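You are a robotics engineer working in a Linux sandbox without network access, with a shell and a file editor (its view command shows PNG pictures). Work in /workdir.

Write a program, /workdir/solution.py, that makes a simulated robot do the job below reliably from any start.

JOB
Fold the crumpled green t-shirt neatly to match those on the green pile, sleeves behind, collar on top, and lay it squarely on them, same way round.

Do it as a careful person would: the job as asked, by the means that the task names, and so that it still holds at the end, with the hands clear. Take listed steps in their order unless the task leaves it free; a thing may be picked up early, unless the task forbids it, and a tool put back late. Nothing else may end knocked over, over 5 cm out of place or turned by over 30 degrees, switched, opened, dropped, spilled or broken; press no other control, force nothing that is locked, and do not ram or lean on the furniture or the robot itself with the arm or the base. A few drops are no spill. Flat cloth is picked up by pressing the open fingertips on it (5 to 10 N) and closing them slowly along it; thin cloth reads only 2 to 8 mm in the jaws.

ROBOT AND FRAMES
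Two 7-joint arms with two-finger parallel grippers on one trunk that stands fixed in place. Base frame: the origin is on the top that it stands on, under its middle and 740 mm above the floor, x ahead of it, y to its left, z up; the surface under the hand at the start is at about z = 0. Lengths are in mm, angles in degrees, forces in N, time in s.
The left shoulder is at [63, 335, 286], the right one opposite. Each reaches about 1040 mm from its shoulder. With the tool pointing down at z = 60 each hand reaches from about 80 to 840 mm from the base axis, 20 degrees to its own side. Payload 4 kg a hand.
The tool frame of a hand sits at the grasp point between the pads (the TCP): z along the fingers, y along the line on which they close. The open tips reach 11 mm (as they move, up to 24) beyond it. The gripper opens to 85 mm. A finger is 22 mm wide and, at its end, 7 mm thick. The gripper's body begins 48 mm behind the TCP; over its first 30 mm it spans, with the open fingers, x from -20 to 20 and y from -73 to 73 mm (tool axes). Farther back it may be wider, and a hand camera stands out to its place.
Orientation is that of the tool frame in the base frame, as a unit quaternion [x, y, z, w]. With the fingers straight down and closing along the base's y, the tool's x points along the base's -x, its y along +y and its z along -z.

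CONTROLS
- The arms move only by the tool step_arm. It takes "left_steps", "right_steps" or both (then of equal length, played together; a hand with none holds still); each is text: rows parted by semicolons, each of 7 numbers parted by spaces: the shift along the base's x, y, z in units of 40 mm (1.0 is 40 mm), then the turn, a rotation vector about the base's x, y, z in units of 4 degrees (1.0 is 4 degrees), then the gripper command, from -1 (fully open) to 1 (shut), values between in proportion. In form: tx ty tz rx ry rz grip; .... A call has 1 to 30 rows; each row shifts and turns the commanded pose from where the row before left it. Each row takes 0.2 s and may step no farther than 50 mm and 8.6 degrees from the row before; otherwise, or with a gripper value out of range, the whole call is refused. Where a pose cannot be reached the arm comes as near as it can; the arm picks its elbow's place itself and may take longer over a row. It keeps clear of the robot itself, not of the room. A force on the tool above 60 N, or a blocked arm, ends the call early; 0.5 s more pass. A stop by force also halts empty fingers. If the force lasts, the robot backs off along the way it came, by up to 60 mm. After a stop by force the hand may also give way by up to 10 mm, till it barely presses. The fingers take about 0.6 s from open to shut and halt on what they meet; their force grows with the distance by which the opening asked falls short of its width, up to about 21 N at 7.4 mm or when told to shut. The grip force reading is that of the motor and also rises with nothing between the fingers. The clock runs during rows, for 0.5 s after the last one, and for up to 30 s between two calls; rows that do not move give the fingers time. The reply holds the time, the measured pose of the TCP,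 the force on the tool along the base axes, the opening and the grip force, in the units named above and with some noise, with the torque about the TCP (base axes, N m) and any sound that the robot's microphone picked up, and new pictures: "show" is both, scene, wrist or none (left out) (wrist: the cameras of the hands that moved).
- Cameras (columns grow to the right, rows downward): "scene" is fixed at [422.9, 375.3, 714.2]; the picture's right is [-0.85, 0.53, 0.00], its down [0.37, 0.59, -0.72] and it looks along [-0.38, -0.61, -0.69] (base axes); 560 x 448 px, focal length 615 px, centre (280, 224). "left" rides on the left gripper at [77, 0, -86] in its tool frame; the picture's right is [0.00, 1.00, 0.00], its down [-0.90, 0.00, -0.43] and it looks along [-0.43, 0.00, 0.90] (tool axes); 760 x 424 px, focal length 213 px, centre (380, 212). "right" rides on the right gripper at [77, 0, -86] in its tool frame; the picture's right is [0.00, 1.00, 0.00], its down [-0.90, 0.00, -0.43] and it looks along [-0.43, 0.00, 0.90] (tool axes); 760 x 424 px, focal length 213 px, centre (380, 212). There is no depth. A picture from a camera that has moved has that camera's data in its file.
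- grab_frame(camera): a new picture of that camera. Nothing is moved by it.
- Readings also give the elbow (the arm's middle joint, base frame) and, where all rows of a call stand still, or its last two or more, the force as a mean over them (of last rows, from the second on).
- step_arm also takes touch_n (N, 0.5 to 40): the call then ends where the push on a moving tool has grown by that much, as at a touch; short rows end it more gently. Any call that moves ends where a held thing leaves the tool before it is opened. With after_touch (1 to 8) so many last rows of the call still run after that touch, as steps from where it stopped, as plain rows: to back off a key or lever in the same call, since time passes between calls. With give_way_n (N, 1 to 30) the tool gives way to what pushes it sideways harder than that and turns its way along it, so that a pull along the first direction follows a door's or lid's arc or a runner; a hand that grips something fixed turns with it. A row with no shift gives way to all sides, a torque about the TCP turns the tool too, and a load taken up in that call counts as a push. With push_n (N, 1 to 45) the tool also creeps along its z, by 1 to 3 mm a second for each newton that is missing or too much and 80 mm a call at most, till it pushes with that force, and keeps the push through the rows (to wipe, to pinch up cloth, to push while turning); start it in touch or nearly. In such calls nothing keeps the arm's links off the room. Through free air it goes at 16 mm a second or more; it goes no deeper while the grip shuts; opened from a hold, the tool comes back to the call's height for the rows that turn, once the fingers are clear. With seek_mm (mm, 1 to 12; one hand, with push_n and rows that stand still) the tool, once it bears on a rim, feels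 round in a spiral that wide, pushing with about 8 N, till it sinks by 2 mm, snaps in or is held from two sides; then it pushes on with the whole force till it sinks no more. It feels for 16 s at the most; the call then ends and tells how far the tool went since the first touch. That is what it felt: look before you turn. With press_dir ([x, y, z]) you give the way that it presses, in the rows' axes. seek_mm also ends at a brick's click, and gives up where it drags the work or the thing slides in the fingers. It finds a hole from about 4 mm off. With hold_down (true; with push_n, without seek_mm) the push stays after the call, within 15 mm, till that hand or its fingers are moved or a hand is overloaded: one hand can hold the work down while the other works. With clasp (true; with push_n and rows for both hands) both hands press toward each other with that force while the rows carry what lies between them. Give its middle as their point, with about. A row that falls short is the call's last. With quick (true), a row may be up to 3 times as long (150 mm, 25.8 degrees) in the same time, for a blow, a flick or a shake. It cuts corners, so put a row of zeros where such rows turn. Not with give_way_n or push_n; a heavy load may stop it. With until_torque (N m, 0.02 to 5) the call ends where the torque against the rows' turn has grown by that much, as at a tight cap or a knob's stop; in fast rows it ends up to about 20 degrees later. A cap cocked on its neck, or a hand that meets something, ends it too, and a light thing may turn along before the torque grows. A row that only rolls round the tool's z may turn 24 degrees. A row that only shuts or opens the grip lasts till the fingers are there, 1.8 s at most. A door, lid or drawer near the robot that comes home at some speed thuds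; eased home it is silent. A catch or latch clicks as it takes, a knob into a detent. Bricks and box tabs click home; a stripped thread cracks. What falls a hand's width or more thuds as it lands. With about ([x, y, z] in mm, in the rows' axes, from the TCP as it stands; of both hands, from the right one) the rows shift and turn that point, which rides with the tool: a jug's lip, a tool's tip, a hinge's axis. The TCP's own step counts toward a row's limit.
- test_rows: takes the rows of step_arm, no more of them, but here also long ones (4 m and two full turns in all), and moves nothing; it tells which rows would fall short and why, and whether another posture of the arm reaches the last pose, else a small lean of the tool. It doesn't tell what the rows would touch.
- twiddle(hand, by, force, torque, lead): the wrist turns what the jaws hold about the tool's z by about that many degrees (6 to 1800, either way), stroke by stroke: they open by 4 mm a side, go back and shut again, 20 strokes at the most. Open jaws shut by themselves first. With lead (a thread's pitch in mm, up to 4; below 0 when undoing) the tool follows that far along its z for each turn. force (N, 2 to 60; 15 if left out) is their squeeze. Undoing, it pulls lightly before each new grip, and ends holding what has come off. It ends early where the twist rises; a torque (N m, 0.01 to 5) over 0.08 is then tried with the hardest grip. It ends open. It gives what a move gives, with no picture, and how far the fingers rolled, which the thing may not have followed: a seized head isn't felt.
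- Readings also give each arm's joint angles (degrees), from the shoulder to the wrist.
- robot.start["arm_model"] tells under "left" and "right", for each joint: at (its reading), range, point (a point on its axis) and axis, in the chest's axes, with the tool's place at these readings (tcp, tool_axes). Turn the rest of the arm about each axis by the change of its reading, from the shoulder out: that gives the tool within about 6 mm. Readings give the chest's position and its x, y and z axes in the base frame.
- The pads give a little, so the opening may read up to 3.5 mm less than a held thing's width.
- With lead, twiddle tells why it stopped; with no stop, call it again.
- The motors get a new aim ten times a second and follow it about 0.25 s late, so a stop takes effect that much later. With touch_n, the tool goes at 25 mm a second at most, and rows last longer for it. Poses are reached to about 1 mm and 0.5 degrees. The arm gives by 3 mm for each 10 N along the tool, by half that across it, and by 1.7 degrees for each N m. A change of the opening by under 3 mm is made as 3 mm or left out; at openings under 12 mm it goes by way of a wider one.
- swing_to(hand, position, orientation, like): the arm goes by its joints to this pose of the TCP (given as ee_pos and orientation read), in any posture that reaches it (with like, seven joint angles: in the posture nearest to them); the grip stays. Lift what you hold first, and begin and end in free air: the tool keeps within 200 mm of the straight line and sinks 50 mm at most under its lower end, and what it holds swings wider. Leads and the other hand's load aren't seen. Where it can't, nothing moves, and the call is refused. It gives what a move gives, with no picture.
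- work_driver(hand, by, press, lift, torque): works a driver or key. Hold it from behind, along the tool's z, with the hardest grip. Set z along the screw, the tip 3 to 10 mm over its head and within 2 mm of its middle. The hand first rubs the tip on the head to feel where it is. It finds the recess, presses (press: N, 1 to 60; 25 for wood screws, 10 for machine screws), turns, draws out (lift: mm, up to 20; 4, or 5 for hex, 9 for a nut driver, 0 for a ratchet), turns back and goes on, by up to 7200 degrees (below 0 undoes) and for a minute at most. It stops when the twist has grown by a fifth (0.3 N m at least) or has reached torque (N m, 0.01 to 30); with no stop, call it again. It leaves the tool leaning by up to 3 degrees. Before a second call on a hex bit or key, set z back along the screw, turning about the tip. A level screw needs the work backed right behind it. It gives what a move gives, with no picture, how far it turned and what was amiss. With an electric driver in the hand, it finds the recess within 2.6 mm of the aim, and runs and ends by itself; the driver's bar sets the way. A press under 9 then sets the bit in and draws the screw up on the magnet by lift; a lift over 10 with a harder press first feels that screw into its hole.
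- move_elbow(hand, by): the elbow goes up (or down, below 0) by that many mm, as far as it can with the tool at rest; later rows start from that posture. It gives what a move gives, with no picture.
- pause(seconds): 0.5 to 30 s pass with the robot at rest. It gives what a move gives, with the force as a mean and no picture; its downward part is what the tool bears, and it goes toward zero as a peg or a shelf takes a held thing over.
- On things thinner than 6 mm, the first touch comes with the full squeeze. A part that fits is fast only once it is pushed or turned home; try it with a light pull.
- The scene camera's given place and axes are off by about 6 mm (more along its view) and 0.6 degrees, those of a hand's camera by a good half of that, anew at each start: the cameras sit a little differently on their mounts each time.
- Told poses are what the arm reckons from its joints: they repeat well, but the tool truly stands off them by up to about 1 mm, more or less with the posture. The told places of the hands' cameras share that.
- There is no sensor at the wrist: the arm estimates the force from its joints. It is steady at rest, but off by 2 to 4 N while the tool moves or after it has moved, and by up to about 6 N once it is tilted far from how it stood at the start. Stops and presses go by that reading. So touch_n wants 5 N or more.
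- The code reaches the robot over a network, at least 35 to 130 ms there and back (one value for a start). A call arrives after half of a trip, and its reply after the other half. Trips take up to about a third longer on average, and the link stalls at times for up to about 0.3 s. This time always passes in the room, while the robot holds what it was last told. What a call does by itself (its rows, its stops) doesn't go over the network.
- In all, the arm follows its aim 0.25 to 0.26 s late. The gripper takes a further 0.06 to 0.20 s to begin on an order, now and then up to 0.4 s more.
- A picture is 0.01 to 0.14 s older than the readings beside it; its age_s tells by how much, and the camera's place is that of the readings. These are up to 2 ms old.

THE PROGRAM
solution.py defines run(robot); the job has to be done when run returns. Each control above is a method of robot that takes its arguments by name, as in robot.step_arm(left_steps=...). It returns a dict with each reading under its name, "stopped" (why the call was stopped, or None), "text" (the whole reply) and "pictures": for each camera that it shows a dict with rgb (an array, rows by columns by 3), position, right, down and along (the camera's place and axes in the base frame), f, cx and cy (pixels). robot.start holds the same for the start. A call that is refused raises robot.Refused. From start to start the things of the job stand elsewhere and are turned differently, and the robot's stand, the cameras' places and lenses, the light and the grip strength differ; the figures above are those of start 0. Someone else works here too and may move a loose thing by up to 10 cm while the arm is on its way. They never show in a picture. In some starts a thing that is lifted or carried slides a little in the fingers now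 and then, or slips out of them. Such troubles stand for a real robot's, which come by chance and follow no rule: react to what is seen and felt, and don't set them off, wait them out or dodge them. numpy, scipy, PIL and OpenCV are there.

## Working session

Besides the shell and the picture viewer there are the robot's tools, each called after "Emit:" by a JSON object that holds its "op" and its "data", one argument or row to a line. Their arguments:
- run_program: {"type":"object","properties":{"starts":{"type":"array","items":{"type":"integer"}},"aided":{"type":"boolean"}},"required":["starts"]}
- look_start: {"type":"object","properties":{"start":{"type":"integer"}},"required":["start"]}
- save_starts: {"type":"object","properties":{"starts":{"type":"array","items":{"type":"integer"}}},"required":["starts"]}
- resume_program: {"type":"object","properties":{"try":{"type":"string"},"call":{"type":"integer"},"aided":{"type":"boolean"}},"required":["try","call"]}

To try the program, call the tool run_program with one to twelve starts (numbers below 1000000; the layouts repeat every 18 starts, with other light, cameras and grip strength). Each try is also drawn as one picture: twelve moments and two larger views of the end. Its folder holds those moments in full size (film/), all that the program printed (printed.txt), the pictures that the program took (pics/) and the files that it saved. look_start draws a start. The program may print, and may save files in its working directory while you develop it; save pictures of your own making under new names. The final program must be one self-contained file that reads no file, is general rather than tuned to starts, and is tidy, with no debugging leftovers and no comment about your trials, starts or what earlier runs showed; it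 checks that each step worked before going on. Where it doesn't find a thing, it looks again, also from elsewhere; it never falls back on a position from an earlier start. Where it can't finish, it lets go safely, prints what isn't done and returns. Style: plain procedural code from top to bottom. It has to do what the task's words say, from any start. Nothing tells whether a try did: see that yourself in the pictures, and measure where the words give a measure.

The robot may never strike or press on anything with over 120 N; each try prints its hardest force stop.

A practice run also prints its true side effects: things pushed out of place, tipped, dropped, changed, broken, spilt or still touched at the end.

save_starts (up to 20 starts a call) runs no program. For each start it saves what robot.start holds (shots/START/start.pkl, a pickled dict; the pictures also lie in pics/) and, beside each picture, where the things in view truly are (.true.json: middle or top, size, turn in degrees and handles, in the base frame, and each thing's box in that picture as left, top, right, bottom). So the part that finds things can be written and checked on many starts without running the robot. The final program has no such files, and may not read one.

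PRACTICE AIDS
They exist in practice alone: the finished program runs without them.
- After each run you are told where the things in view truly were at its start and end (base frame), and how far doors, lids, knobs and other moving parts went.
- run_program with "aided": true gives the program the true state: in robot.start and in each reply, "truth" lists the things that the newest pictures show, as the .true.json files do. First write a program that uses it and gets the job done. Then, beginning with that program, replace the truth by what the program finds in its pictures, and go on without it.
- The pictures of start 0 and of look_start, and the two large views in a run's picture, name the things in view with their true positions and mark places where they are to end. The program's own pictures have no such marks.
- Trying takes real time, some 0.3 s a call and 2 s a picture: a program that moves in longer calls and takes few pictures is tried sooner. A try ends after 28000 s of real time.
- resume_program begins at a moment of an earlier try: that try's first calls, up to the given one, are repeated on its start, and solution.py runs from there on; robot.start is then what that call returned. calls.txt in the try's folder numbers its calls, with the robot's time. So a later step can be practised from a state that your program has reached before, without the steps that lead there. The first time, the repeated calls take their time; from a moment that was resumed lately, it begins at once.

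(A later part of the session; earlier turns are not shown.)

```bash
cd /workdir; cat -n sol/b_vision.py
```

```text
     1	
     2	
     3	# ---------------------------------------------------------------- pictures
     4	
     5	CELL = 2.0
     6	XS, YS = np.arange(20, 860, CELL), np.arange(-940, 760, CELL)
     7	GRID = np.dstack(np.meshgrid(XS, YS, indexing="ij"))
     8	GREEN = 0.17  # how much greener than the table the cloth is at its edge (log of the colour ratio)
     9	OWN_FINGERS = np.array([(60, 424), (160, 300), (230, 285), (282, 238), (314, 238), (314, 345), (446, 345), (446, 238),
    10	                        (478, 238), (530, 285), (600, 300), (700, 424)])
    11	
    12	
    13	def lookup(chart, points):
    14	    """The values of a map of the table at these points."""
    15	    cells = np.rint((np.asarray(points) - GRID[0, 0]) / CELL).astype(int)
    16	    return chart[cells[..., 0].clip(0, len(XS) - 1), cells[..., 1].clip(0, len(YS) - 1)]
    17	
    18	
    19	def depth_in(mask):
    20	    """The distance to the edge of a mask: above zero within it, below zero outside."""
    21	    return CELL * (ndi.distance_transform_edt(mask) - ndi.distance_transform_edt(~mask)) + np.where(mask, -0.5, 0.5) * CELL
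    22	
    23	
    24	def sample(picture, points, z, blur=0.6):
    25	    """The log colours that a picture shows at these points of a level plane, and where it shows them at all."""
    26	    rays = np.dstack([points, np.full(points.shape[:2], z)]) - np.asarray(picture["position"])
    27	    along = np.maximum(rays @ np.asarray(picture["along"]), 1e-3)
    28	    u = (picture["cx"] - 0.5 + picture["f"] * (rays @ np.asarray(picture["right"])) / along).astype(np.float32)
    29	    v = (picture["cy"] - 0.5 + picture["f"] * (rays @ np.asarray(picture["down"])) / along).astype(np.float32)
    30	    colours = np.log(cv2.GaussianBlur(picture["rgb"].astype(np.float32), (0, 0), blur) + 4)
    31	    clear = np.ones(colours.shape[:2], np.uint8)
    32	    cv2.fillPoly(clear, [OWN_FINGERS], 0)
    33	    return cv2.remap(colours, u, v, cv2.INTER_LINEAR), cv2.remap(clear, u, v, cv2.INTER_NEAREST) > 0
    34	
    35	
    36	def hue(colours):
    37	    """Red and blue against green."""
    38	    return colours[..., ::2] - colours[..., 1:2]
    39	
    40	
    41	def greenness(h, colours):
    42	    return -(hue(colours) - S["table hue"][h]).max(axis=-1)
    43	
    44	
    45	def pictures(hands=HANDS):
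    46	    return [(h, S["reply"]["pictures"][h]) for h in hands]
    47	
    48	
    49	def table_hue(picture):
    50	    """The commonest hue below a camera; it stands for the table in that camera's colour cast."""
    51	    colours, seen = sample(picture, GRID, 0, 2.0)
    52	    near = seen & (np.linalg.norm(GRID - picture["position"][:2], axis=2) < 300)
    53	    hues = hue(colours)[near]
    54	    hues = hues[hues.max(axis=1) > -0.22]
    55	    counts, reds, blues = np.histogram2d(*hues.T, bins=100, range=[[-0.5, 0.5]] * 2)
    56	    i, j = np.unravel_index(ndi.gaussian_filter(counts, 1.5).argmax(), counts.shape)
    57	    return np.array([reds[i], blues[j]]) + 0.005
    58	
    59	
    60	def green_map(views, z):
    61	    """Where all the views that reach show green at that height, and where any view reaches."""
    62	    votes, seen = np.ones(GRID.shape[:2], bool), np.zeros(GRID.shape[:2], bool)
    63	    for h, picture in views:
    64	        colours, shown = sample(picture, GRID, z)
    65	        votes &= ndi.binary_closing(shown & (greenness(h, colours) > GREEN), iterations=6) | ~shown
    66	        seen |= shown
    67	    return votes & seen, seen
    68	
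    69	
    70	def patches(mask, least=4000):
    71	    """The connected parts of a mask with their holes filled, largest first."""
    72	    labels, count = ndi.label(ndi.binary_opening(mask, iterations=2))
    73	    areas = ndi.sum(np.ones(mask.shape), labels, range(1, count + 1)) * CELL ** 2
    74	    return [ndi.binary_fill_holes(labels == k + 1) for k in np.argsort(-areas) if areas[k] > least]
    75	
    76	
    77	def print_on(views, mask, z):
    78	    """The points of a patch of cloth that show the white print."""
    79	    inner = ndi.binary_erosion(mask, iterations=3)
    80	    best = np.zeros((0, 2))
    81	    for h, picture in views:
    82	        colours, shown = sample(picture, GRID, z)
    83	        if (inner & shown).any():
    84	            red = colours[..., 0] - np.median(colours[..., 0][inner & shown])
    85	            tint = hue(colours) - S["table hue"][h]
    86	            white = inner & shown & (red > 0.45) & (greenness(h, colours) < GREEN) & (tint[..., 0] > tint[..., 1] + 0.03)
    87	            if white.sum() > len(best):
    88	                best = GRID[white]
    89	    return best
    90	
    91	
    92	def drawn(polygon):
    93	    mask = np.zeros(GRID.shape[:2], np.uint8)
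    94	    cv2.fillPoly(mask, [np.rint((np.asarray(polygon) - GRID[0, 0])[:, ::-1] / CELL * 16).astype(np.int32)], 1, shift=4)
    95	    return mask > 0
    96	
    97	
    98	def hull(points):
    99	    return drawn(cv2.convexHull(points.astype(np.float32))[:, 0])
   100	
   101	
   102	def edge_along(mask, start, direction, limit=260):
   103	    """The first point outside a mask on the way from a point within it."""
   104	    way = np.asarray(start) + np.arange(0, limit, 0.5)[:, None] * direction
   105	    return way[np.argmin(lookup(mask, way))]
   106	
   107	
   108	def box_of(mask):
   109	    """The pose of the rectangle that fits the sides of a patch, and its two sizes."""
   110	    points = GRID[mask]
   111	    contour = GRID[mask & ~ndi.binary_erosion(mask)]
   112	    centre, _, angle = cv2.minAreaRect(points.astype(np.float32))
   113	    fits = []
   114	    for turn in np.arange(-8, 8.1, 0.5):
   115	        rim = local((*centre, angle + turn), contour)
   116	        low, high = np.percentile(rim, [8, 92], axis=0)
   117	        fits.append((np.minimum(np.minimum(abs(rim - low), abs(rim - high)).min(axis=1), 6).mean(), angle + turn))
   118	    angle = min(fits)[1]
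   119	    flat = local((*centre, angle), points)
   120	    low, high = flat.min(axis=0) - CELL / 2, flat.max(axis=0) + CELL / 2
   121	    return np.array([*placed((*centre, angle), (low + high) / 2), angle]), high - low
   122	
   123	
   124	# ---------------------------------------------------------------- the table and the pile
   125	
   126	def bare_and_taken(views):
   127	    """Where these views show the bare table, and where they show a thing that is not green."""
   128	    bare, taken, cloth = (np.zeros(GRID.shape[:2]) for _ in range(3))
   129	    for h, picture in views:
   130	        colours, shown = sample(picture, GRID, 0, 1.5)
   131	        tint = hue(colours) - S["table hue"][h]
   132	        plain = shown & (abs(tint).max(axis=2) < 0.085) & (tint[..., 0] - tint[..., 1] < 0.065)
   133	        green = shown & (greenness(h, colours) > 0.06) & ndi.binary_dilation(greenness(h, colours) > GREEN, iterations=5)
   134	        weight = 1 / np.linalg.norm(np.dstack([GRID, np.zeros(bare.shape)]) - picture["position"], axis=2) ** 6
   135	        bare += weight * plain
   136	        cloth += weight * green
   137	        taken += weight * (shown & ~plain & ~green)
   138	    taken = ndi.binary_opening(taken > bare + cloth, iterations=3)
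   139	    return (bare > 0) & ~taken, taken
   140	
   141	
   142	def map_table(views):
   143	    """Maps the walls, the things on the table, and how well each hand reaches down to it and high over it."""
   144	    bare, S["things"] = bare_and_taken(views)
   145	    table = GRID[patches(ndi.binary_closing(bare, iterations=2))[0]]
   146	    rim = np.vstack([table, table * (0, 1) - (100, 0), table * (1, 0) + (0, YS[-1] + 100)])
   147	    S["walls"] = depth_in(hull(rim))
   148	    S["low"], S["high"] = {}, {}
   149	    for h in HANDS:
   150	        own, other, trunk = (np.linalg.norm(GRID - at, axis=2) for at in (SHOULDER[h][:2], SHOULDER[OTHER[h]][:2], (0, 0)))
   151	        S["low"][h] = np.minimum.reduce([own - 165, 710 - own, other - 150, trunk - 125, S["walls"] - 55, GRID[..., 0] - 140])
   152	        S["high"][h] = np.minimum.reduce([own - 150, 800 - own, other - 170, trunk - 140, S["walls"] - 60, GRID[..., 0] - 115])
   153	
   154	
   155	def map_room(shirt, other_cloth):
   156	    """Maps how far it is from each place to the nearest thing but the shirt."""
   157	    taken = (S["things"] & ~ndi.binary_dilation(shirt, iterations=6)) | (S["walls"] < 0)
   158	    for patch in other_cloth:
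   159	        taken |= hull(GRID[patch])
   160	    for centre in (SHOULDER["left"][:2], SHOULDER["right"][:2], (0, 0)):
   161	        taken |= np.linalg.norm(GRID - centre, axis=2) < 50
   162	    S["room"] = depth_in(~taken)
   163	
   164	
   165	def shortfall(places, angle, needs):
   166	    """How far short these places fall, at this angle, of the needs: (map, points, value wanted, weight) each."""
   167	    cost = 0
   168	    for chart, points, wanted, weight in needs:
   169	        values = lookup(chart, places[:, None] + placed((0, 0, angle), points))
   170	        cost = cost + weight * (np.maximum(0, wanted - values) ** 2).mean(axis=1)
   171	    return np.sqrt(cost)
   172	
   173	
   174	def best_spot(angle, needs):
   175	    """The least shortfall at this angle, and the pose that has it."""
   176	    places = GRID[::4, ::4][S["room"][::4, ::4] > 0]
   177	    cost = shortfall(places, angle, needs)
   178	    return cost.min(), np.array([*places[cost.argmin()], angle])
   179	
   180	
   181	def pile_in(views, z):
   182	    """The pile as these views show it at that height: the squarest green patch that bears the print."""
   183	    green, seen = green_map(views, z)
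   184	    found = []
   185	    for patch in patches(green, 15000):
   186	        pose, size = box_of(patch)
   187	        fill = patch.sum() * CELL ** 2 / size.prod()
   188	        white = print_on(views, patch, z)
   189	        if fill > 0.82 and len(white) > 40 and seen[ndi.binary_dilation(patch, iterations=2)].mean() > 0.995:
   190	            quarters = round(wrap(bearing(white.mean(axis=0) - pose[:2]) - pose[2]) / 90)
   191	            pose[2] = wrap(pose[2] + 90 * quarters)
   192	            found.append((fill, {"pose": pose, "size": size[::-1] if quarters % 2 else size, "mask": patch}))
   193	    return max(found, key=lambda item: item[0])[1] if found else None
   194	
   195	
   196	def print_height(views, centre):
   197	    """The height at which two views agree best on the cloth round a point."""
   198	    points = centre + np.dstack(np.meshgrid(*[np.arange(-70, 71, 1.5)] * 2, indexing="ij"))
   199	    scores = {}
   200	    for z in range(10, 150):
   201	        (a, seen_a), (b, seen_b) = (sample(picture, points, z) for _, picture in views)
   202	        both = seen_a & seen_b
   203	        if both.mean() > 0.4:
   204	            scores[z] = np.corrcoef(a[..., 0][both], b[..., 0][both])[0, 1]
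   205	    note("print height", max(scores, key=scores.get), max(scores.values()))
   206	    return max(scores, key=scores.get)
   207	
   208	
   209	# ---------------------------------------------------------------- the shirt's outline
   210	# In the shirt's own frame u runs from the collar's tips to the hem and v across.
   211	
   212	LENGTH, HALF_WIDTH = 385.0, 147.0
   213	SLEEVE_END = np.array([98.0, 225.0])
   214	HALF_OUTLINE = np.array([(18, 0), (14, 28), (0, 50), (26, 90), (48, 125), SLEEVE_END, (165, 190), (162, HALF_WIDTH), (LENGTH, HALF_WIDTH)])
   215	OUTLINE = np.vstack([HALF_OUTLINE[::-1] * (1, -1), HALF_OUTLINE[1:]])
   216	YOKE = OUTLINE[2:-2]  # from cuff to cuff by way of the collar
   217	YOKE_FOLDED = np.c_[OUTLINE[:, 0].clip(SLEEVE_END[0] - 15), OUTLINE[:, 1]]
   218	
   219	
   220	def beads(line, step=10.0):
   221	    """Points along a line of the outline, and the directions from them into the cloth."""
   222	    points, inward = [], []
   223	    for a, b in zip(line, line[1:]):
   224	        count = max(1, round(np.linalg.norm(b - a) / step))
   225	        points += [a + (b - a) * (k + 0.5) / count for k in range(count)]
   226	        inward += [heading(bearing(b - a) - 90)] * count
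   227	    return np.array(points), np.array(inward)
   228	
   229	
   230	def closed(polygon):
   231	    return np.vstack([polygon, polygon[:1]])
   232	
   233	
   234	def settle(mask, line, pose):
   235	    """Moves a pose till the line lies on the edge of the mask; also gives the share of it that does."""
   236	    depth = depth_in(mask)
   237	    points, inward = beads(line)
   238	    middle = points.mean(axis=0)
   239	
   240	    def pose_of(x):
   241	        return np.array([*placed((x[0], x[1], x[2] / 3), -middle), x[2] / 3])
   242	
   243	    def depth_at(x, shift):
   244	        cells = (placed(pose_of(x), points + shift * inward) - GRID[0, 0]) / CELL
   245	        return ndi.map_coordinates(depth, cells.T, order=1, mode="nearest")
   246	
   247	    def misfit(x):
   248	        return np.log1p((depth_at(x, 0) / 4) ** 2).mean()
   249	
   250	    start = np.array([*placed(pose, middle), pose[2] * 3])
   251	    best = minimize(misfit, start, method="Nelder-Mead", options={"initial_simplex": start + 10 * np.eye(4, 3), "xatol": 0.2}).x
   252	    return pose_of(best), np.mean((depth_at(best, 12) > 0) & (depth_at(best, -12) < 0))
   253	
   254	
   255	def find_line(mask, line):
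   256	    """The pose in which a line of the outline fits the edge of the mask best, and how well."""
   257	    signs = cv2.GaussianBlur(mask[::2, ::2].astype(np.float32), (0, 0), 1.5)
   258	    points, inward = beads(line)
   259	    middle = points.mean(axis=0)
   260	    tries = []
   261	    for angle in range(0, 360, 6):
   262	        kernel = np.zeros((151, 151), np.float32)
   263	        for shift in (12, -12):
   264	            cells = np.rint(placed((0, 0, angle), points - middle + shift * inward) / (2 * CELL)).astype(int) + 75
   265	            np.add.at(kernel, tuple(cells.T), shift)
   266	        score = cv2.filter2D(signs, -1, kernel, borderType=cv2.BORDER_CONSTANT)
   267	        i, j = np.unravel_index(score.argmax(), score.shape)
   268	        tries.append((score[i, j], (*placed((*GRID[2 * i, 2 * j], angle), -middle), angle)))
   269	    return max((settle(mask, line, pose) for _, pose in sorted(tries, reverse=True)[:5]), key=lambda fit: fit[1])
   270	
   271	
   272	def find_shirt(mask):
   273	    """The shirt's pose, if the line of its shoulders or most of its body shows; else None."""
   274	    pose, fit = find_line(mask, YOKE)
   275	    if fit > 0.84:
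   276	        note("   find_shirt yoke", round(fit, 2), pose)
   277	        return pose
   278	    fits = [(outline, find_line(mask, closed(outline))[0]) for outline in (OUTLINE, YOKE_FOLDED)]
   279	    fits.append((OUTLINE, settle(mask, closed(OUTLINE), pose)[0]))
   280	    note("   find_shirt", round(fit, 2), [(round(overlap(mask, placed(p, o)), 2), p) for o, p in fits])
   281	    share, pose = max(((overlap(mask, placed(pose, outline)), pose) for outline, pose in fits), key=lambda item: item[0])
   282	    return pose if share > 0.77 else None
   283	
   284	
   285	def overlap(mask, polygon):
   286	    shape = drawn(polygon)
   287	    return (mask & shape).sum() / (mask | shape).sum()
   288	
   289	
   290	def tip_toward(points, reach):
   291	    """The point of the cloth that reaches farthest by this measure, and the bearing from there into the cloth."""
   292	    tip = points[reach > reach.max() - 3]
   293	    tip = tip[np.linalg.norm(tip - points[reach.argmax()], axis=1) < 15].mean(axis=0)
   294	    inward = bearing(points[np.linalg.norm(points - tip, axis=1) < 40].mean(axis=0) - tip)
   295	    return tip - 2 * heading(inward), inward
   296	
   297	
   298	def tips_of(shirt):
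   299	    """The tips of the cloth: each with the bearing into the cloth, and with how much blunter it is than a square corner."""
   300	    points, rim = GRID[shirt], GRID[shirt & ~ndi.binary_erosion(shirt)]
   301	    near = cdist(rim, points) < 45
   302	    share = near.sum(axis=1) * CELL ** 2 / (math.pi * 45 ** 2)
   303	    tips = []
   304	    while share.min() < 0.45:
   305	        k = share.argmin()
   306	        inward = bearing(points[near[k]].mean(axis=0) - rim[k])
   307	        tips.append((rim[k] - heading(inward), inward, max(0, share[k] - 0.28)))
   308	        share[np.linalg.norm(rim - rim[k], axis=1) < 60] = 1
   309	    return tips
   310	
   311	
   312	def corner(shirt, pose, near, outward):
   313	    """The tip of the cloth near a point of the shirt's frame that lies farthest out in a direction of that frame."""
   314	    points = GRID[shirt]
   315	    flat = local(pose, points)
   316	    return tip_toward(points, flat @ unit(outward) - 3 * np.maximum(0, np.linalg.norm(flat - near, axis=1) - 80))
```

```bash
cd /workdir; cat -n sol/c_task.py
```

```text
     1	
     2	
     3	# ---------------------------------------------------------------- looking
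     4	
     5	def look_with(h, xy, z):
     6	    """The view of one hand from above a place."""
     7	    poses = aside({h: {"tip": np.array([*xy, z]), "yaw": 180.0, "lean": np.zeros(2), "gap": 85.0}})
     8	    travel({k: to(p["tip"][:2], p["tip"][2], p["yaw"], p["lean"], p["gap"]) for k, p in poses.items()}, show="wrist")
     9	    return pictures([h])
    10	
    11	
    12	def look_closely(centre):
    13	    """Two views of a place from either side, and the height of the cloth there."""
    14	    h = "right" if centre[1] < 0 else "left"
    15	    views = look_with(h, centre + (10, 45), 290)
    16	    move({h: [to(centre + (10, -45))]}, show="wrist")
    17	    views += pictures([h])
    18	    untwist(h)
    19	    return views, print_height(views, centre)
    20	
    21	
    22	def measure_pile(centre):
    23	    """Looks closely at a green patch; gives the pile's place, size, height and print, if that is what it is."""
    24	    views, top = look_closely(centre)
    25	    pile = pile_in(views, top - 12)
    26	    note("pile", top, pile and (pile["pose"], pile["size"]))
    27	    snap("pile", views, top - 12, pile and pile["mask"])
    28	    return pile and dict(pile, top=top, print=print_on(views, pile["mask"], top))
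    29	
    30	
    31	def find_pile(views):
    32	    """Tries the green patches of these views, the squarest first."""
    33	    green = patches(green_map(views, 45)[0], 8000)
    34	    for patch in sorted(green, key=lambda patch: -patch.sum() / box_of(patch)[1].prod()):
    35	        pile = measure_pile(GRID[patch].mean(axis=0))
    36	        if pile:
    37	            S["pile"] = pile
    38	            return [other for other in green if other is not patch]
    39	    raise Trouble("the green pile was not found")
    40	
    41	
    42	def survey():
    43	    """Maps the table, finds the pile and picks the place where the shirt is to be spread."""
    44	    views = pictures()
    45	    move({h: [to(z=LOOK_HEIGHT, yaw=180, gap=85)] for h in HANDS}, show="wrist")
    46	    S["table hue"] = {h: table_hue(picture) for h, picture in pictures()}
    47	    views += pictures()
    48	    map_table(views)
    49	    heaps = find_pile(views)
    50	    map_room(heaps[0] if heaps else S["pile"]["mask"], [S["pile"]["mask"]])
    51	    pick_spot()
    52	
    53	
    54	def pick_spot():
    55	    """Picks the pose, collar toward the robot, in which the flat shirt has room and the hands reach what they fold."""
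    56	    needs = [(S["room"], beads(closed(OUTLINE), 30)[0], 60, 6), (GRID[..., 0], [(0, 0)], 240, 0.3)]
    57	    for h in HANDS:
    58	        needs.append((S["low"][h], np.array([(20, 62), (118, 217), (360, 147), (LENGTH, 62)]) * (1, SIDE[h]), 5, 2))
    59	    cost, spot = min((best_spot(angle, needs) for angle in (0, -4, 4, -8, 8)), key=lambda spot: spot[0] + abs(spot[1][2]))
    60	    if "spot" not in S or shortfall(S["spot"][None, :2], S["spot"][2], needs)[0] > cost + 15:
    61	        note("spot", spot, round(cost))
    62	        S["spot"], S["middle"] = spot, spot[1]
    63	
    64	
    65	def look():
    66	    """Looks down on the work place with both hands; gives the views and the shirt's patch."""
    67	    centre = placed(S["spot"], (195, 0))
    68	    for shift in ((0, 0), (-90, 0), (90, 0), (0, -200), (0, 200)):
    69	        travel({h: to(centre + shift + (0, 150 * SIDE[h]), LOOK_HEIGHT, 180, (0, 0), 85) for h in HANDS}, show="wrist")
    70	        views = pictures()
    71	        truth()
    72	        for h in HANDS:
    73	            untwist(h)
    74	        green, seen = green_map(views, 4)
    75	        S["things"] = np.where(seen, bare_and_taken(views)[1], S["things"])
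    76	        found = patches(green, 6000)
    77	        apart = [patch for patch in found if (patch & S["pile"]["mask"]).sum() < 0.2 * S["pile"]["mask"].sum()]
    78	        apart = apart or patches(green & (depth_in(S["pile"]["mask"]) < -30), 6000)
    79	        if apart and seen[ndi.binary_dilation(apart[0], iterations=3)].mean() > 0.99:
    80	            map_room(apart[0], [S["pile"]["mask"]] + [patch for patch in found if not (patch & apart[0]).any()])
    81	            return views, apart[0]
    82	    raise Trouble("the shirt was not found")
    83	
    84	
    85	# ---------------------------------------------------------------- taking hold and letting go
    86	
    87	def holds(h, tip, bite, lean=(0, 0), tilt=2.5, cost=0.0, beyond=9):
    88	    """The poses in which a hand can hold the cloth so far in from a tip, its outer finger the lower one."""
    89	    edge, inward = tip[:2]
    90	    xy = edge + (bite - 2) * heading(inward)
    91	    poses = []
    92	    for yaw in inward + 90 + 180 * np.arange(-3, 5):
    93	        level = level_lean(h, xy, yaw, lean @ heading(yaw)) if abs(yaw - azimuth(h, xy) - 180) < 165 else None
    94	        if level is not None and lookup(S["room"], xy - 13 * heading(inward)) > 38:
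    95	            poses.append({"tip": np.array([*xy, 0.0]), "yaw": yaw, "lean": level + tilt * heading(inward), "gap": 0.0,
    96	                          "inward": inward, "width": bite + beyond, "wanted": np.asarray(lean, float), "cost": cost})
    97	    return poses
    98	
    99	
   100	def combined(options):
   101	    """Every way to pick one of its holds for each hand."""
   102	    return [dict(zip(options, chosen)) for chosen in itertools.product(*options.values())]
   103	
   104	
   105	def choose(choices, route, variants=(None,)):
   106	    """Of these holds and the variants of a route, the best that the arms can do: (poses, stations), or None."""
   107	    plans = []
   108	    for held in choices:
   109	        if leeway(aside(held)) > 10:
   110	            for rank, variant in enumerate(variants):
   111	                stations = route(held, variant)
   112	                poses = aside(held, stations)
   113	                room = leeway_along(poses, stations)
   114	                awkward = np.mean([0.2 * np.linalg.norm(p["lean"]) + p["cost"] for p in held.values()])
   115	                if room > 10:
   116	                    plans.append((8 * rank + awkward - min(room, 45), poses, stations))
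   117	                if room > 45:
   118	                    break
   119	    for cost, poses, stations in sorted(plans, key=lambda plan: plan[0])[:20]:
   120	        above = {h: arrived(p, to(z=p["tip"][2] + 110 * ("inward" in p))) for h, p in poses.items()}
   121	        if passable(way_to(above) + [{h: to(z=p["tip"][2]) for h, p in poses.items()}] + stations):
   122	            note("   chosen", len(plans), round(cost), round(leeway_along(poses, stations)), [(round(p["yaw"]), p["lean"]) for p in poses.values()])
   123	            return poses, stations
   124	    note("   no plan", len(plans), len(choices))
   125	    return None
   126	
   127	
   128	def touch_height(pose, width):
   129	    """The height of a pose at which the lower of the open fingers meets what the cloth lies on."""
   130	    x, y, z = attitude(pose["yaw"], pose["lean"]).as_matrix()[2]
   131	    drawn_back = 57 * (0.9956 - math.sqrt(1 - (width / 114 - 0.094) ** 2))
   132	    return pose["tip"][2] + z * drawn_back + 11 * abs(x) + (width / 2 + 5) * abs(y)
   133	
   134	
   135	def nip(poses):
   136	    """Takes hold of the cloth's edge: the inner finger stays on the cloth while the outer one sweeps toward it."""
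   137	    hands = [h for h in HANDS if "inward" in poses[h]]
   138	    inward = {h: heading(poses[h]["inward"]) for h in hands}
   139	    width, floor = poses[hands[0]]["width"], poses[hands[0]]["tip"][2]
   140	    points = {h: to(p["tip"][:2], p["tip"][2], p["yaw"], p["lean"], p["gap"]) for h, p in poses.items()}
   141	    points.update({h: to(poses[h]["tip"][:2] - (width / 2 - 2) * inward[h], floor + 110, poses[h]["yaw"], poses[h]["lean"], width) for h in hands})
   142	    travel(points)
   143	    for more in (0, 4, 8):
   144	        ends = {h: poses[h]["tip"][:2] + more * inward[h] for h in hands}
   145	        move({h: [to(ends[h] - (width / 2 - 2) * inward[h], floor + 32, gap=width)] for h in hands})
   146	        pressing = hands
   147	        while pressing and not play({h: [to(z=touch_height(poses[h], width) - 1 - more / 4, speed=6)] for h in pressing}, touch_n=14):
   148	            pressing = [h for h in pressing if f"({h} hand)" not in (S["reply"]["stopped"] or f"({h} hand)")]
   149	        rise = {h: touch_height(poses[h], 4) - touch_height(poses[h], width) + 0.8 for h in hands}
   150	        play({h: [to(ends[h], S["pose"][h]["tip"][2] + rise[h], poses[h]["yaw"] + 2, gap=0, rows=5), to(yaw=poses[h]["yaw"], rows=3),
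   151	                  to(z=S["pose"][h]["tip"][2] + 16, rows=2)] for h in hands})
   152	        hands = [h for h in hands if not holding(h)]
   153	        if not hands:
   154	            return
   155	        note("MISSED NIP", hands)
   156	    raise Trouble("the fingers did not catch the cloth")
   157	
   158	
   159	def holding(h):
   160	    return S["pose"][h]["gap"] == 0 and gap(h) >= HOLDING
   161	
   162	
   163	def carry(stations):
   164	    """Moves the hands that hold the cloth, and checks that they still do."""
   165	    move(together(stations))
   166	    if not all(holding(h) for h in stations[0]):
   167	        raise Trouble("the cloth slipped out of the fingers")
   168	
   169	
   170	def with_release(stations, ways, brush=28, opening=14):
   171	    """Adds four stations: the fingers open a little, stroke the held edge down these ways, and lift off."""
   172	    steps = ((3, 0, 1, opening, 3), (brush, 2, 1, opening, 3), (brush, 40, 0.7, 30, 1), (brush, 85, 0.4, 30, 1))
   173	    return stations + [{h: to(last["xy"] + along * ways[h], last["z"] + up, None, share * np.asarray(last["lean"]), width, rows=rows)
   174	                        for h, last in stations[-1].items()} for along, up, share, width, rows in steps]
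   175	
   176	
   177	def carry_and_release(stations):
   178	    carry(stations[:-4])
   179	    S["let go"] = [(S["pose"][h]["tip"][:2], gap(h)) for h in stations[0]]
   180	    if not play(together(stations[-4:])):
   181	        play({h: [to(gap=30, rows=3), to(z=point["z"])] for h, point in stations[-1].items()})
   182	
   183	
   184	def perform(plan):
   185	    """Carries out what was chosen; tells whether there was a plan at all."""
   186	    if plan:
   187	        nip(plan[0])
   188	        carry_and_release(plan[1])
   189	    return bool(plan)
   190	
   191	
   192	# ---------------------------------------------------------------- spreading the shirt
   193	
   194	def drag_route(h):
   195	    """Stations that let the shirt hang from one hand and then draw it out along a free lane."""
   196	    lane = [(u, v) for u in range(-250, 251, 50) for v in (-70, 70)]
   197	    needs = [(S["room"], lane, 60, 1), (S["high"][h], [(-300 * SIDE[h], 0)], -30, 1), (GRID[..., 0], lane, 300, 0.02)]
   198	    needs += [(S["low"][k], [(250 * SIDE[k], 0)], 40, 2) for k in HANDS]
   199	    spot = min((best_spot(angle, needs) for angle in (90, 80, 100, 70, 110)), key=lambda spot: spot[0])[1]
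   200	    way = [(0, 540), (-300, 540), (-295, 465), (-170, 395), (30, 210), (235, 25), (260, 12)]
   201	    points = [(placed(spot, (u * SIDE[h], 0)), z) for u, z in way]
   202	    stations = [{h: to(z=220)}] + [{h: to(xy, z, azimuth(h, xy) + 180, (0, 0))} for xy, z in points]
   203	    return with_release(stations, {h: heading(90 * SIDE[h])}, 15)
   204	
   205	
   206	def drag_out(tips, origin):
   207	    """Hangs the shirt from a sharp tip far from a point, and draws it out on the table."""
   208	    for tip in sorted(tips, key=lambda tip: 250 * tip[2] - np.linalg.norm(tip[0] - origin)):
   209	        for h in sorted(HANDS, key=lambda h: np.linalg.norm(tip[0] - SHOULDER[h][:2] - (200, 0))):
   210	            note("drag_out", h, tip)
   211	            if perform(choose(combined({h: holds(h, tip, 22)}), lambda held, stations: stations, [drag_route(h)])):
   212	                return
   213	    raise Trouble("no tip of the shirt is within reach")
   214	
   215	
   216	def lay_run(shape):
   217	    """How far the hands go as they lay down cloth of this shape."""
   218	    return min(shape[:, 0].max() + 25 + shape[:, 0].min() / 4, 400)
   219	
   220	
   221	def lay_spots(first, span, shape, wanted):
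   222	    """Where the shirt could be laid from two hands, best first: (cost, pose, the hands' places in that frame).
   223	
   224	    The shape is that of the cloth as it will lie, trailing along the pose's axis; the first hand is on its left.
   225	    """
   226	    ends = {first: np.array([0, span / 2]), OTHER[first]: np.array([0, -span / 2])}
   227	    run = lay_run(shape)
   228	    needs = [(S["room"], beads(closed(shape), 40)[0], 30, 1), (S["room"], [(0, span / 2 + 10), (0, -span / 2 - 10)], 50, 4)]
   229	    needs += [(S["low"][h], [ends[h]], 20, 2) for h in HANDS] + [(S["high"][h], [ends[h] + (run, 0)], 15, 2) for h in HANDS]
   230	    spots = []
   231	    for turn in range(-105, 106, 15):
   232	        angle = S["spot"][2] + turn + (0 if first == "left" else 180)
   233	        cost, spot = best_spot(angle, needs)
   234	        if cost < 80:
   235	            spots.append((cost + 0.3 * abs(wrap(angle - wanted)), spot, ends))
   236	    return sorted(spots, key=lambda spot: spot[0])
   237	
   238	
   239	def untwisted(h, xy, yaw):
   240	    """The nearest yaw that keeps the wrist well off its stops at this place."""
   241	    return np.clip(yaw, azimuth(h, xy) + 45, azimuth(h, xy) + 315)
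   242	
   243	
   244	def lay_route(poses, spot, ends, shape):
   245	    """Stations that lift the shirt, carry it round and lay it out; what stands out ahead of the hands is set straight down."""
   246	    hang, ahead, run = shape[:, 0].max(), -shape[:, 0].min(), lay_run(shape)
   247	    pair = [poses["left"]["tip"][:2] - poses["right"]["tip"][:2], placed(spot, ends["left"]) - placed(spot, ends["right"])]
   248	    turn = wrap(bearing(pair[1]) - 90) - wrap(bearing(pair[0]) - 90)
   249	    lifted = {h: dict(p, tip=np.array([*p["tip"][:2], hang + 115]), lean=np.zeros(2)) for h, p in poses.items()}
   250	    way = [(run, hang + 115), (run, hang + 35), (run / 2, (hang + ahead) / 2 + 12), (20, ahead + 22), (0, ahead / 2 + 14), (0, 10)]
   251	    stations = []
   252	    for u, z in way:
   253	        stations.append({})
   254	        for h, p in poses.items():
   255	            xy = placed(spot, ends[h] + (u, 0))
   256	            stations[-1][h] = to(xy, z, untwisted(h, xy, p["yaw"] + turn), (0, 0), speed=35, rows=2)
   257	    start = {h: arrived(lifted[h], stations[0][h]) for h in HANDS}
   258	    stations = [{h: to(z=hang + 115, lean=(0, 0)) for h in HANDS}] + swing(lifted, start) + stations
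   259	    return with_release(stations, {h: SIDE[h] * unit(pair[1]) for h in HANDS}, 18)
   260	
   261	
   262	def draw_taut():
   263	    """Lifts the shirt over the work place and parts the hands till it pulls; gives their distance with it just taut."""
   264	    carry([{h: to(z=380, lean=(0, 0)) for h in HANDS}])
   265	    line = S["pose"]["left"]["tip"][:2] - S["pose"]["right"]["tip"][:2]
   266	    span, goal = np.linalg.norm(line), {}
   267	    for h in HANDS:
   268	        xy = placed(S["spot"], (170, SIDE[h] * span / 2))
   269	        goal[h] = arrived(S["pose"][h], to(xy, yaw=untwisted(h, xy, S["pose"][h]["yaw"] - wrap(bearing(line) - 90))))
   270	    stations = swing(S["pose"], goal)
   271	    if leeway_along(S["pose"], stations) > 10 and passable(stations):
   272	        carry(stations)
   273	    left, right = (S["pose"][h]["tip"][:2] for h in HANDS)
   274	
   275	    def apart(width, speed):
   276	        return [{h: to((left + right) / 2 + SIDE[h] * width / 2 * unit(left - right), speed=speed) for h in HANDS}]
   277	
   278	    widths = [w for w in range(500, int(span), -20) if leeway_along(S["pose"], apart(w, 5)) > 10]
   279	    if widths:
   280	        play(together(apart(widths[0], 5)), touch_n=5)
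   281	        span = max(span, 0.88 * np.linalg.norm(S["pose"]["left"]["tip"] - S["pose"]["right"]["tip"]))
   282	        carry(apart(span, 30))
   283	    return span
   284	
   285	
   286	def hanging_shape(span):
   287	    """Roughly how the shirt will lie when two unknown points that far apart are held."""
   288	    hang, half = (290, 130) if span > 350 else (390, 190)
   289	    return np.array([(0, span / 2 + 20), (hang, half), (hang, -half), (0, -span / 2 - 20)])
   290	
   291	
   292	def lay_out(tips, wanted, span=None, shape=None):
   293	    """Lifts the shirt by two tips and lays it down, trailing at the wanted angle if it can; tells whether it did.
   294	
   295	    The first tip ends on the left of the trailing cloth. Without a span, the hands feel for it.
   296	    """
   297	    guess = span or np.linalg.norm(tips[0][0] - tips[1][0]) - 35
   298	    plans = []
   299	    for first in HANDS:
   300	        taken = {first: tips[0], OTHER[first]: tips[1]}
   301	        options = combined({h: holds(h, taken[h], 22) for h in HANDS})
   302	        if abs(wrap(bearing(taken["left"][0] - taken["right"][0]) - 90)) < 120 and choose(options, lambda held, _: []):
   303	            form = hanging_shape(guess) if shape is None else shape
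   304	            for cost, spot, ends in lay_spots(first, guess, form, wanted):
   305	                plan = choose(options, lambda held, _: lay_route(held, spot, ends, form))
   306	                note("   lay_out", first, spot, round(cost), bool(plan))
   307	                if plan:
   308	                    plans.append((cost, first, plan[0]))
   309	                    break
   310	    if not plans:
   311	        return False
   312	    _, first, poses = min(plans, key=lambda plan: plan[0])
   313	    nip(poses)
   314	    span = span or draw_taut()
   315	    form = hanging_shape(span) if shape is None else shape
   316	    for cost, spot, ends in lay_spots(first, span, form, wanted):
   317	        stations = lay_route(S["pose"], spot, ends, form)
   318	        if leeway_along(S["pose"], stations) > 5 and passable(stations):
   319	            note("lay_out", first, spot, round(cost), "span", round(guess), round(span), [gap(h) for h in HANDS])
   320	            carry_and_release(stations)
   321	            return True
   322	    raise Trouble("there is no way to lay the shirt down")
   323	
   324	
   325	def open_up(tips):
   326	    """Lays the shirt out by two sharp tips far apart, avoiding what was just held: a thick wad, or the same two."""
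   327	    def worth(pair):
   328	        held = [[thick for at, thick in S["let go"] if np.linalg.norm(tip[0] - at) < 60] for tip in pair]
   329	        again = len(S["let go"]) == 2 and all(held)
   330	        wads = sum(thick > 3.05 for found in held for thick in found) * (len(S["let go"]) == 2)
   331	        return np.linalg.norm(pair[0][0] - pair[1][0]) - 400 * (pair[0][2] + pair[1][2]) - 170 * wads - 250 * again
   332	
   333	    pairs = [pair for pair in itertools.combinations(tips, 2) if np.linalg.norm(pair[0][0] - pair[1][0]) > 230]
   334	    for pair in sorted(pairs, key=worth, reverse=True)[:3]:
   335	        pair = sorted(pair, key=lambda tip: tip[0][1])
   336	        if any(lay_out(order, S["spot"][2] + 180) for order in (pair, pair[::-1])):
   337	            return True
   338	    return False
   339	
   340	
   341	def sleeve_ends(shirt, pose):
   342	    return [corner(shirt, pose, SLEEVE_END * (1, side), (-0.15, side)) for side in (1, -1)]
   343	
   344	
   345	def lay_by_sleeves(shirt, pose, wanted):
   346	    tips = sleeve_ends(shirt, pose)
   347	    span = min(np.linalg.norm(tips[0][0] - tips[1][0]) - 10, 2 * SLEEVE_END[1] - 35)
   348	    return lay_out(tips, wanted, span, OUTLINE - (SLEEVE_END[0], 0))
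   349	
   350	
   351	def turn_over(shirt, pose, tips):
   352	    """Takes a sleeve and the far corner of the hem, and lays the shirt down on the side that was up."""
   353	    options = []
   354	    for side, sleeve in zip((1, -1), sleeve_ends(shirt, pose)):
   355	        for tip in tips:
   356	            if np.linalg.norm(local(pose, tip[0]) - (LENGTH, -side * HALF_WIDTH)) < 90:
   357	                options.append((np.linalg.norm(tip[0] - sleeve[0]), [sleeve, tip][::side], side))
   358	    return any(lay_out(pair, S["spot"][2] + 180 - 38 * side, min(length - 20, 435))
   359	               for length, pair, side in sorted(options, key=lambda option: -option[0]))
   360	
   361	
   362	def hem_corners(shirt, pose):
   363	    """The corners of the hem, if they lie as they should; else None."""
   364	    points = GRID[shirt]
   365	    flat = local(pose, points)
   366	    body_only = flat[:, 0] > 230
   367	    if body_only.sum() < 1000:
   368	        return None
   369	    corners = {h: tip_toward(points[body_only], flat[body_only] @ unit((1, SIDE[h])))[0] for h in HANDS}
   370	    (u1, v1), (u2, v2) = local(pose, list(corners.values()))
   371	    return corners if 250 < v1 - v2 < 320 and abs(v1 + v2) < 90 and abs(u1 - u2) < 70 and min(u1, u2) > 280 else None
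   372	
   373	
   374	def pull_hem(shirt, pose, corners):
   375	    """Draws the shirt smooth and onto the work place by its hem."""
   376	    across = unit(corners["left"] - corners["right"])
   377	    outward = bearing(across) - 90
   378	    edges = {h: edge_along(shirt, corners[h] - 24 * SIDE[h] * across - 40 * heading(outward), heading(outward)) for h in HANDS}
   379	    turn = wrap(S["spot"][2] - outward)
   380	    half = min(np.linalg.norm(edges["left"] - edges["right"]) / 2 + 4, HALF_WIDTH - 20)
   381	
   382	    def route(poses, _):
   383	        ends = {h: placed(S["spot"], (LENGTH - 14, half * SIDE[h])) for h in HANDS}
   384	        stations = [{h: to(p["tip"][:2] + (ends[h] - p["tip"][:2]) * t, z, p["yaw"] + turn * t, p["lean"], speed=22) for h, p in poses.items()}
   385	                    for t, z in ((0.15, 50), (0.75, 45), (1, 8))]
   386	        return with_release(stations, dict.fromkeys(HANDS, heading(S["spot"][2])), 18)
   387	
   388	    note("pull_hem", edges)
   389	    return perform(choose(combined({h: holds(h, (edges[h], outward + 180), 19) for h in HANDS}), route))
   390	
   391	
   392	def lies_flat(shirt, pose):
   393	    """Whether the whole outline of the shirt shows, its sleeves out."""
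   394	    cuffs = [local(pose, edge_along(shirt, placed(pose, (118, 0)), side * heading(pose[2] + 90)))[1] * side for side in (1, -1)]
   395	    share = overlap(shirt, placed(pose, OUTLINE))
   396	    note("flat?", np.round(cuffs), round(share, 3), pose, S["spot"])
   397	    return share > 0.9 and min(cuffs) > 195
   398	
   399	
   400	def spread():
   401	    """Works on the shirt till it lies flat and face down on the work place; gives its pose."""
   402	    done, S["let go"] = [], []
   403	    while len(done) < 16:
   404	        views, shirt = look()
   405	        pick_spot()
   406	        pose, tips = find_shirt(shirt), tips_of(shirt)
   407	        face_up = len(print_on(views, shirt, 4)) > 25
   408	        note("SPREAD", done[-1:], pose, "up", face_up, "area", shirt.sum() * 4, [g for _, g in S["let go"]])
   409	        snap(f"{done[-1:]} up {face_up:d} A {shirt.sum() * .004:.0f}", views, 4, None, [] if pose is None else [placed(pose, closed(OUTLINE))], [e[0] for e in tips])
   410	        if pose is not None and done[-4:].count("sleeves") < 3:
   411	            whole = settle(shirt, closed(OUTLINE), pose)[0]
   412	            off = local(S["spot"], placed(whole, (LENGTH, 0))) - (LENGTH, 0)
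   413	            square = not face_up and abs(wrap(pose[2] - S["spot"][2])) < 20
   414	            corners = hem_corners(shirt, pose)
   415	            if square and np.linalg.norm(off) < 25 and lies_flat(shirt, whole):
   416	                return whole
   417	            if square and corners and done[-1:] == ["sleeves"] and pull_hem(shirt, pose, corners):
   418	                done.append("hem")
   419	                continue
   420	            if face_up and turn_over(shirt, pose, tips):
   421	                done.append("turn")
   422	                continue
   423	            if lay_by_sleeves(shirt, pose, S["spot"][2] + 180 * face_up):
   424	                done.append("sleeves")
   425	                continue
   426	        wide = shirt.sum() * CELL ** 2 > 52000 and done[-3:] != ["open"] * 3 and done[-1:] != ["drag"]
   427	        if (wide or done[-2:] == ["drag"] * 2) and open_up(tips):
   428	            done.append("open")
   429	            continue
   430	        drag_out(tips, S["let go"][0][0] if done[-1:] == ["drag"] else GRID[shirt].mean(axis=0))
   431	        done.append("drag")
   432	    raise Trouble("the shirt could not be spread")
```

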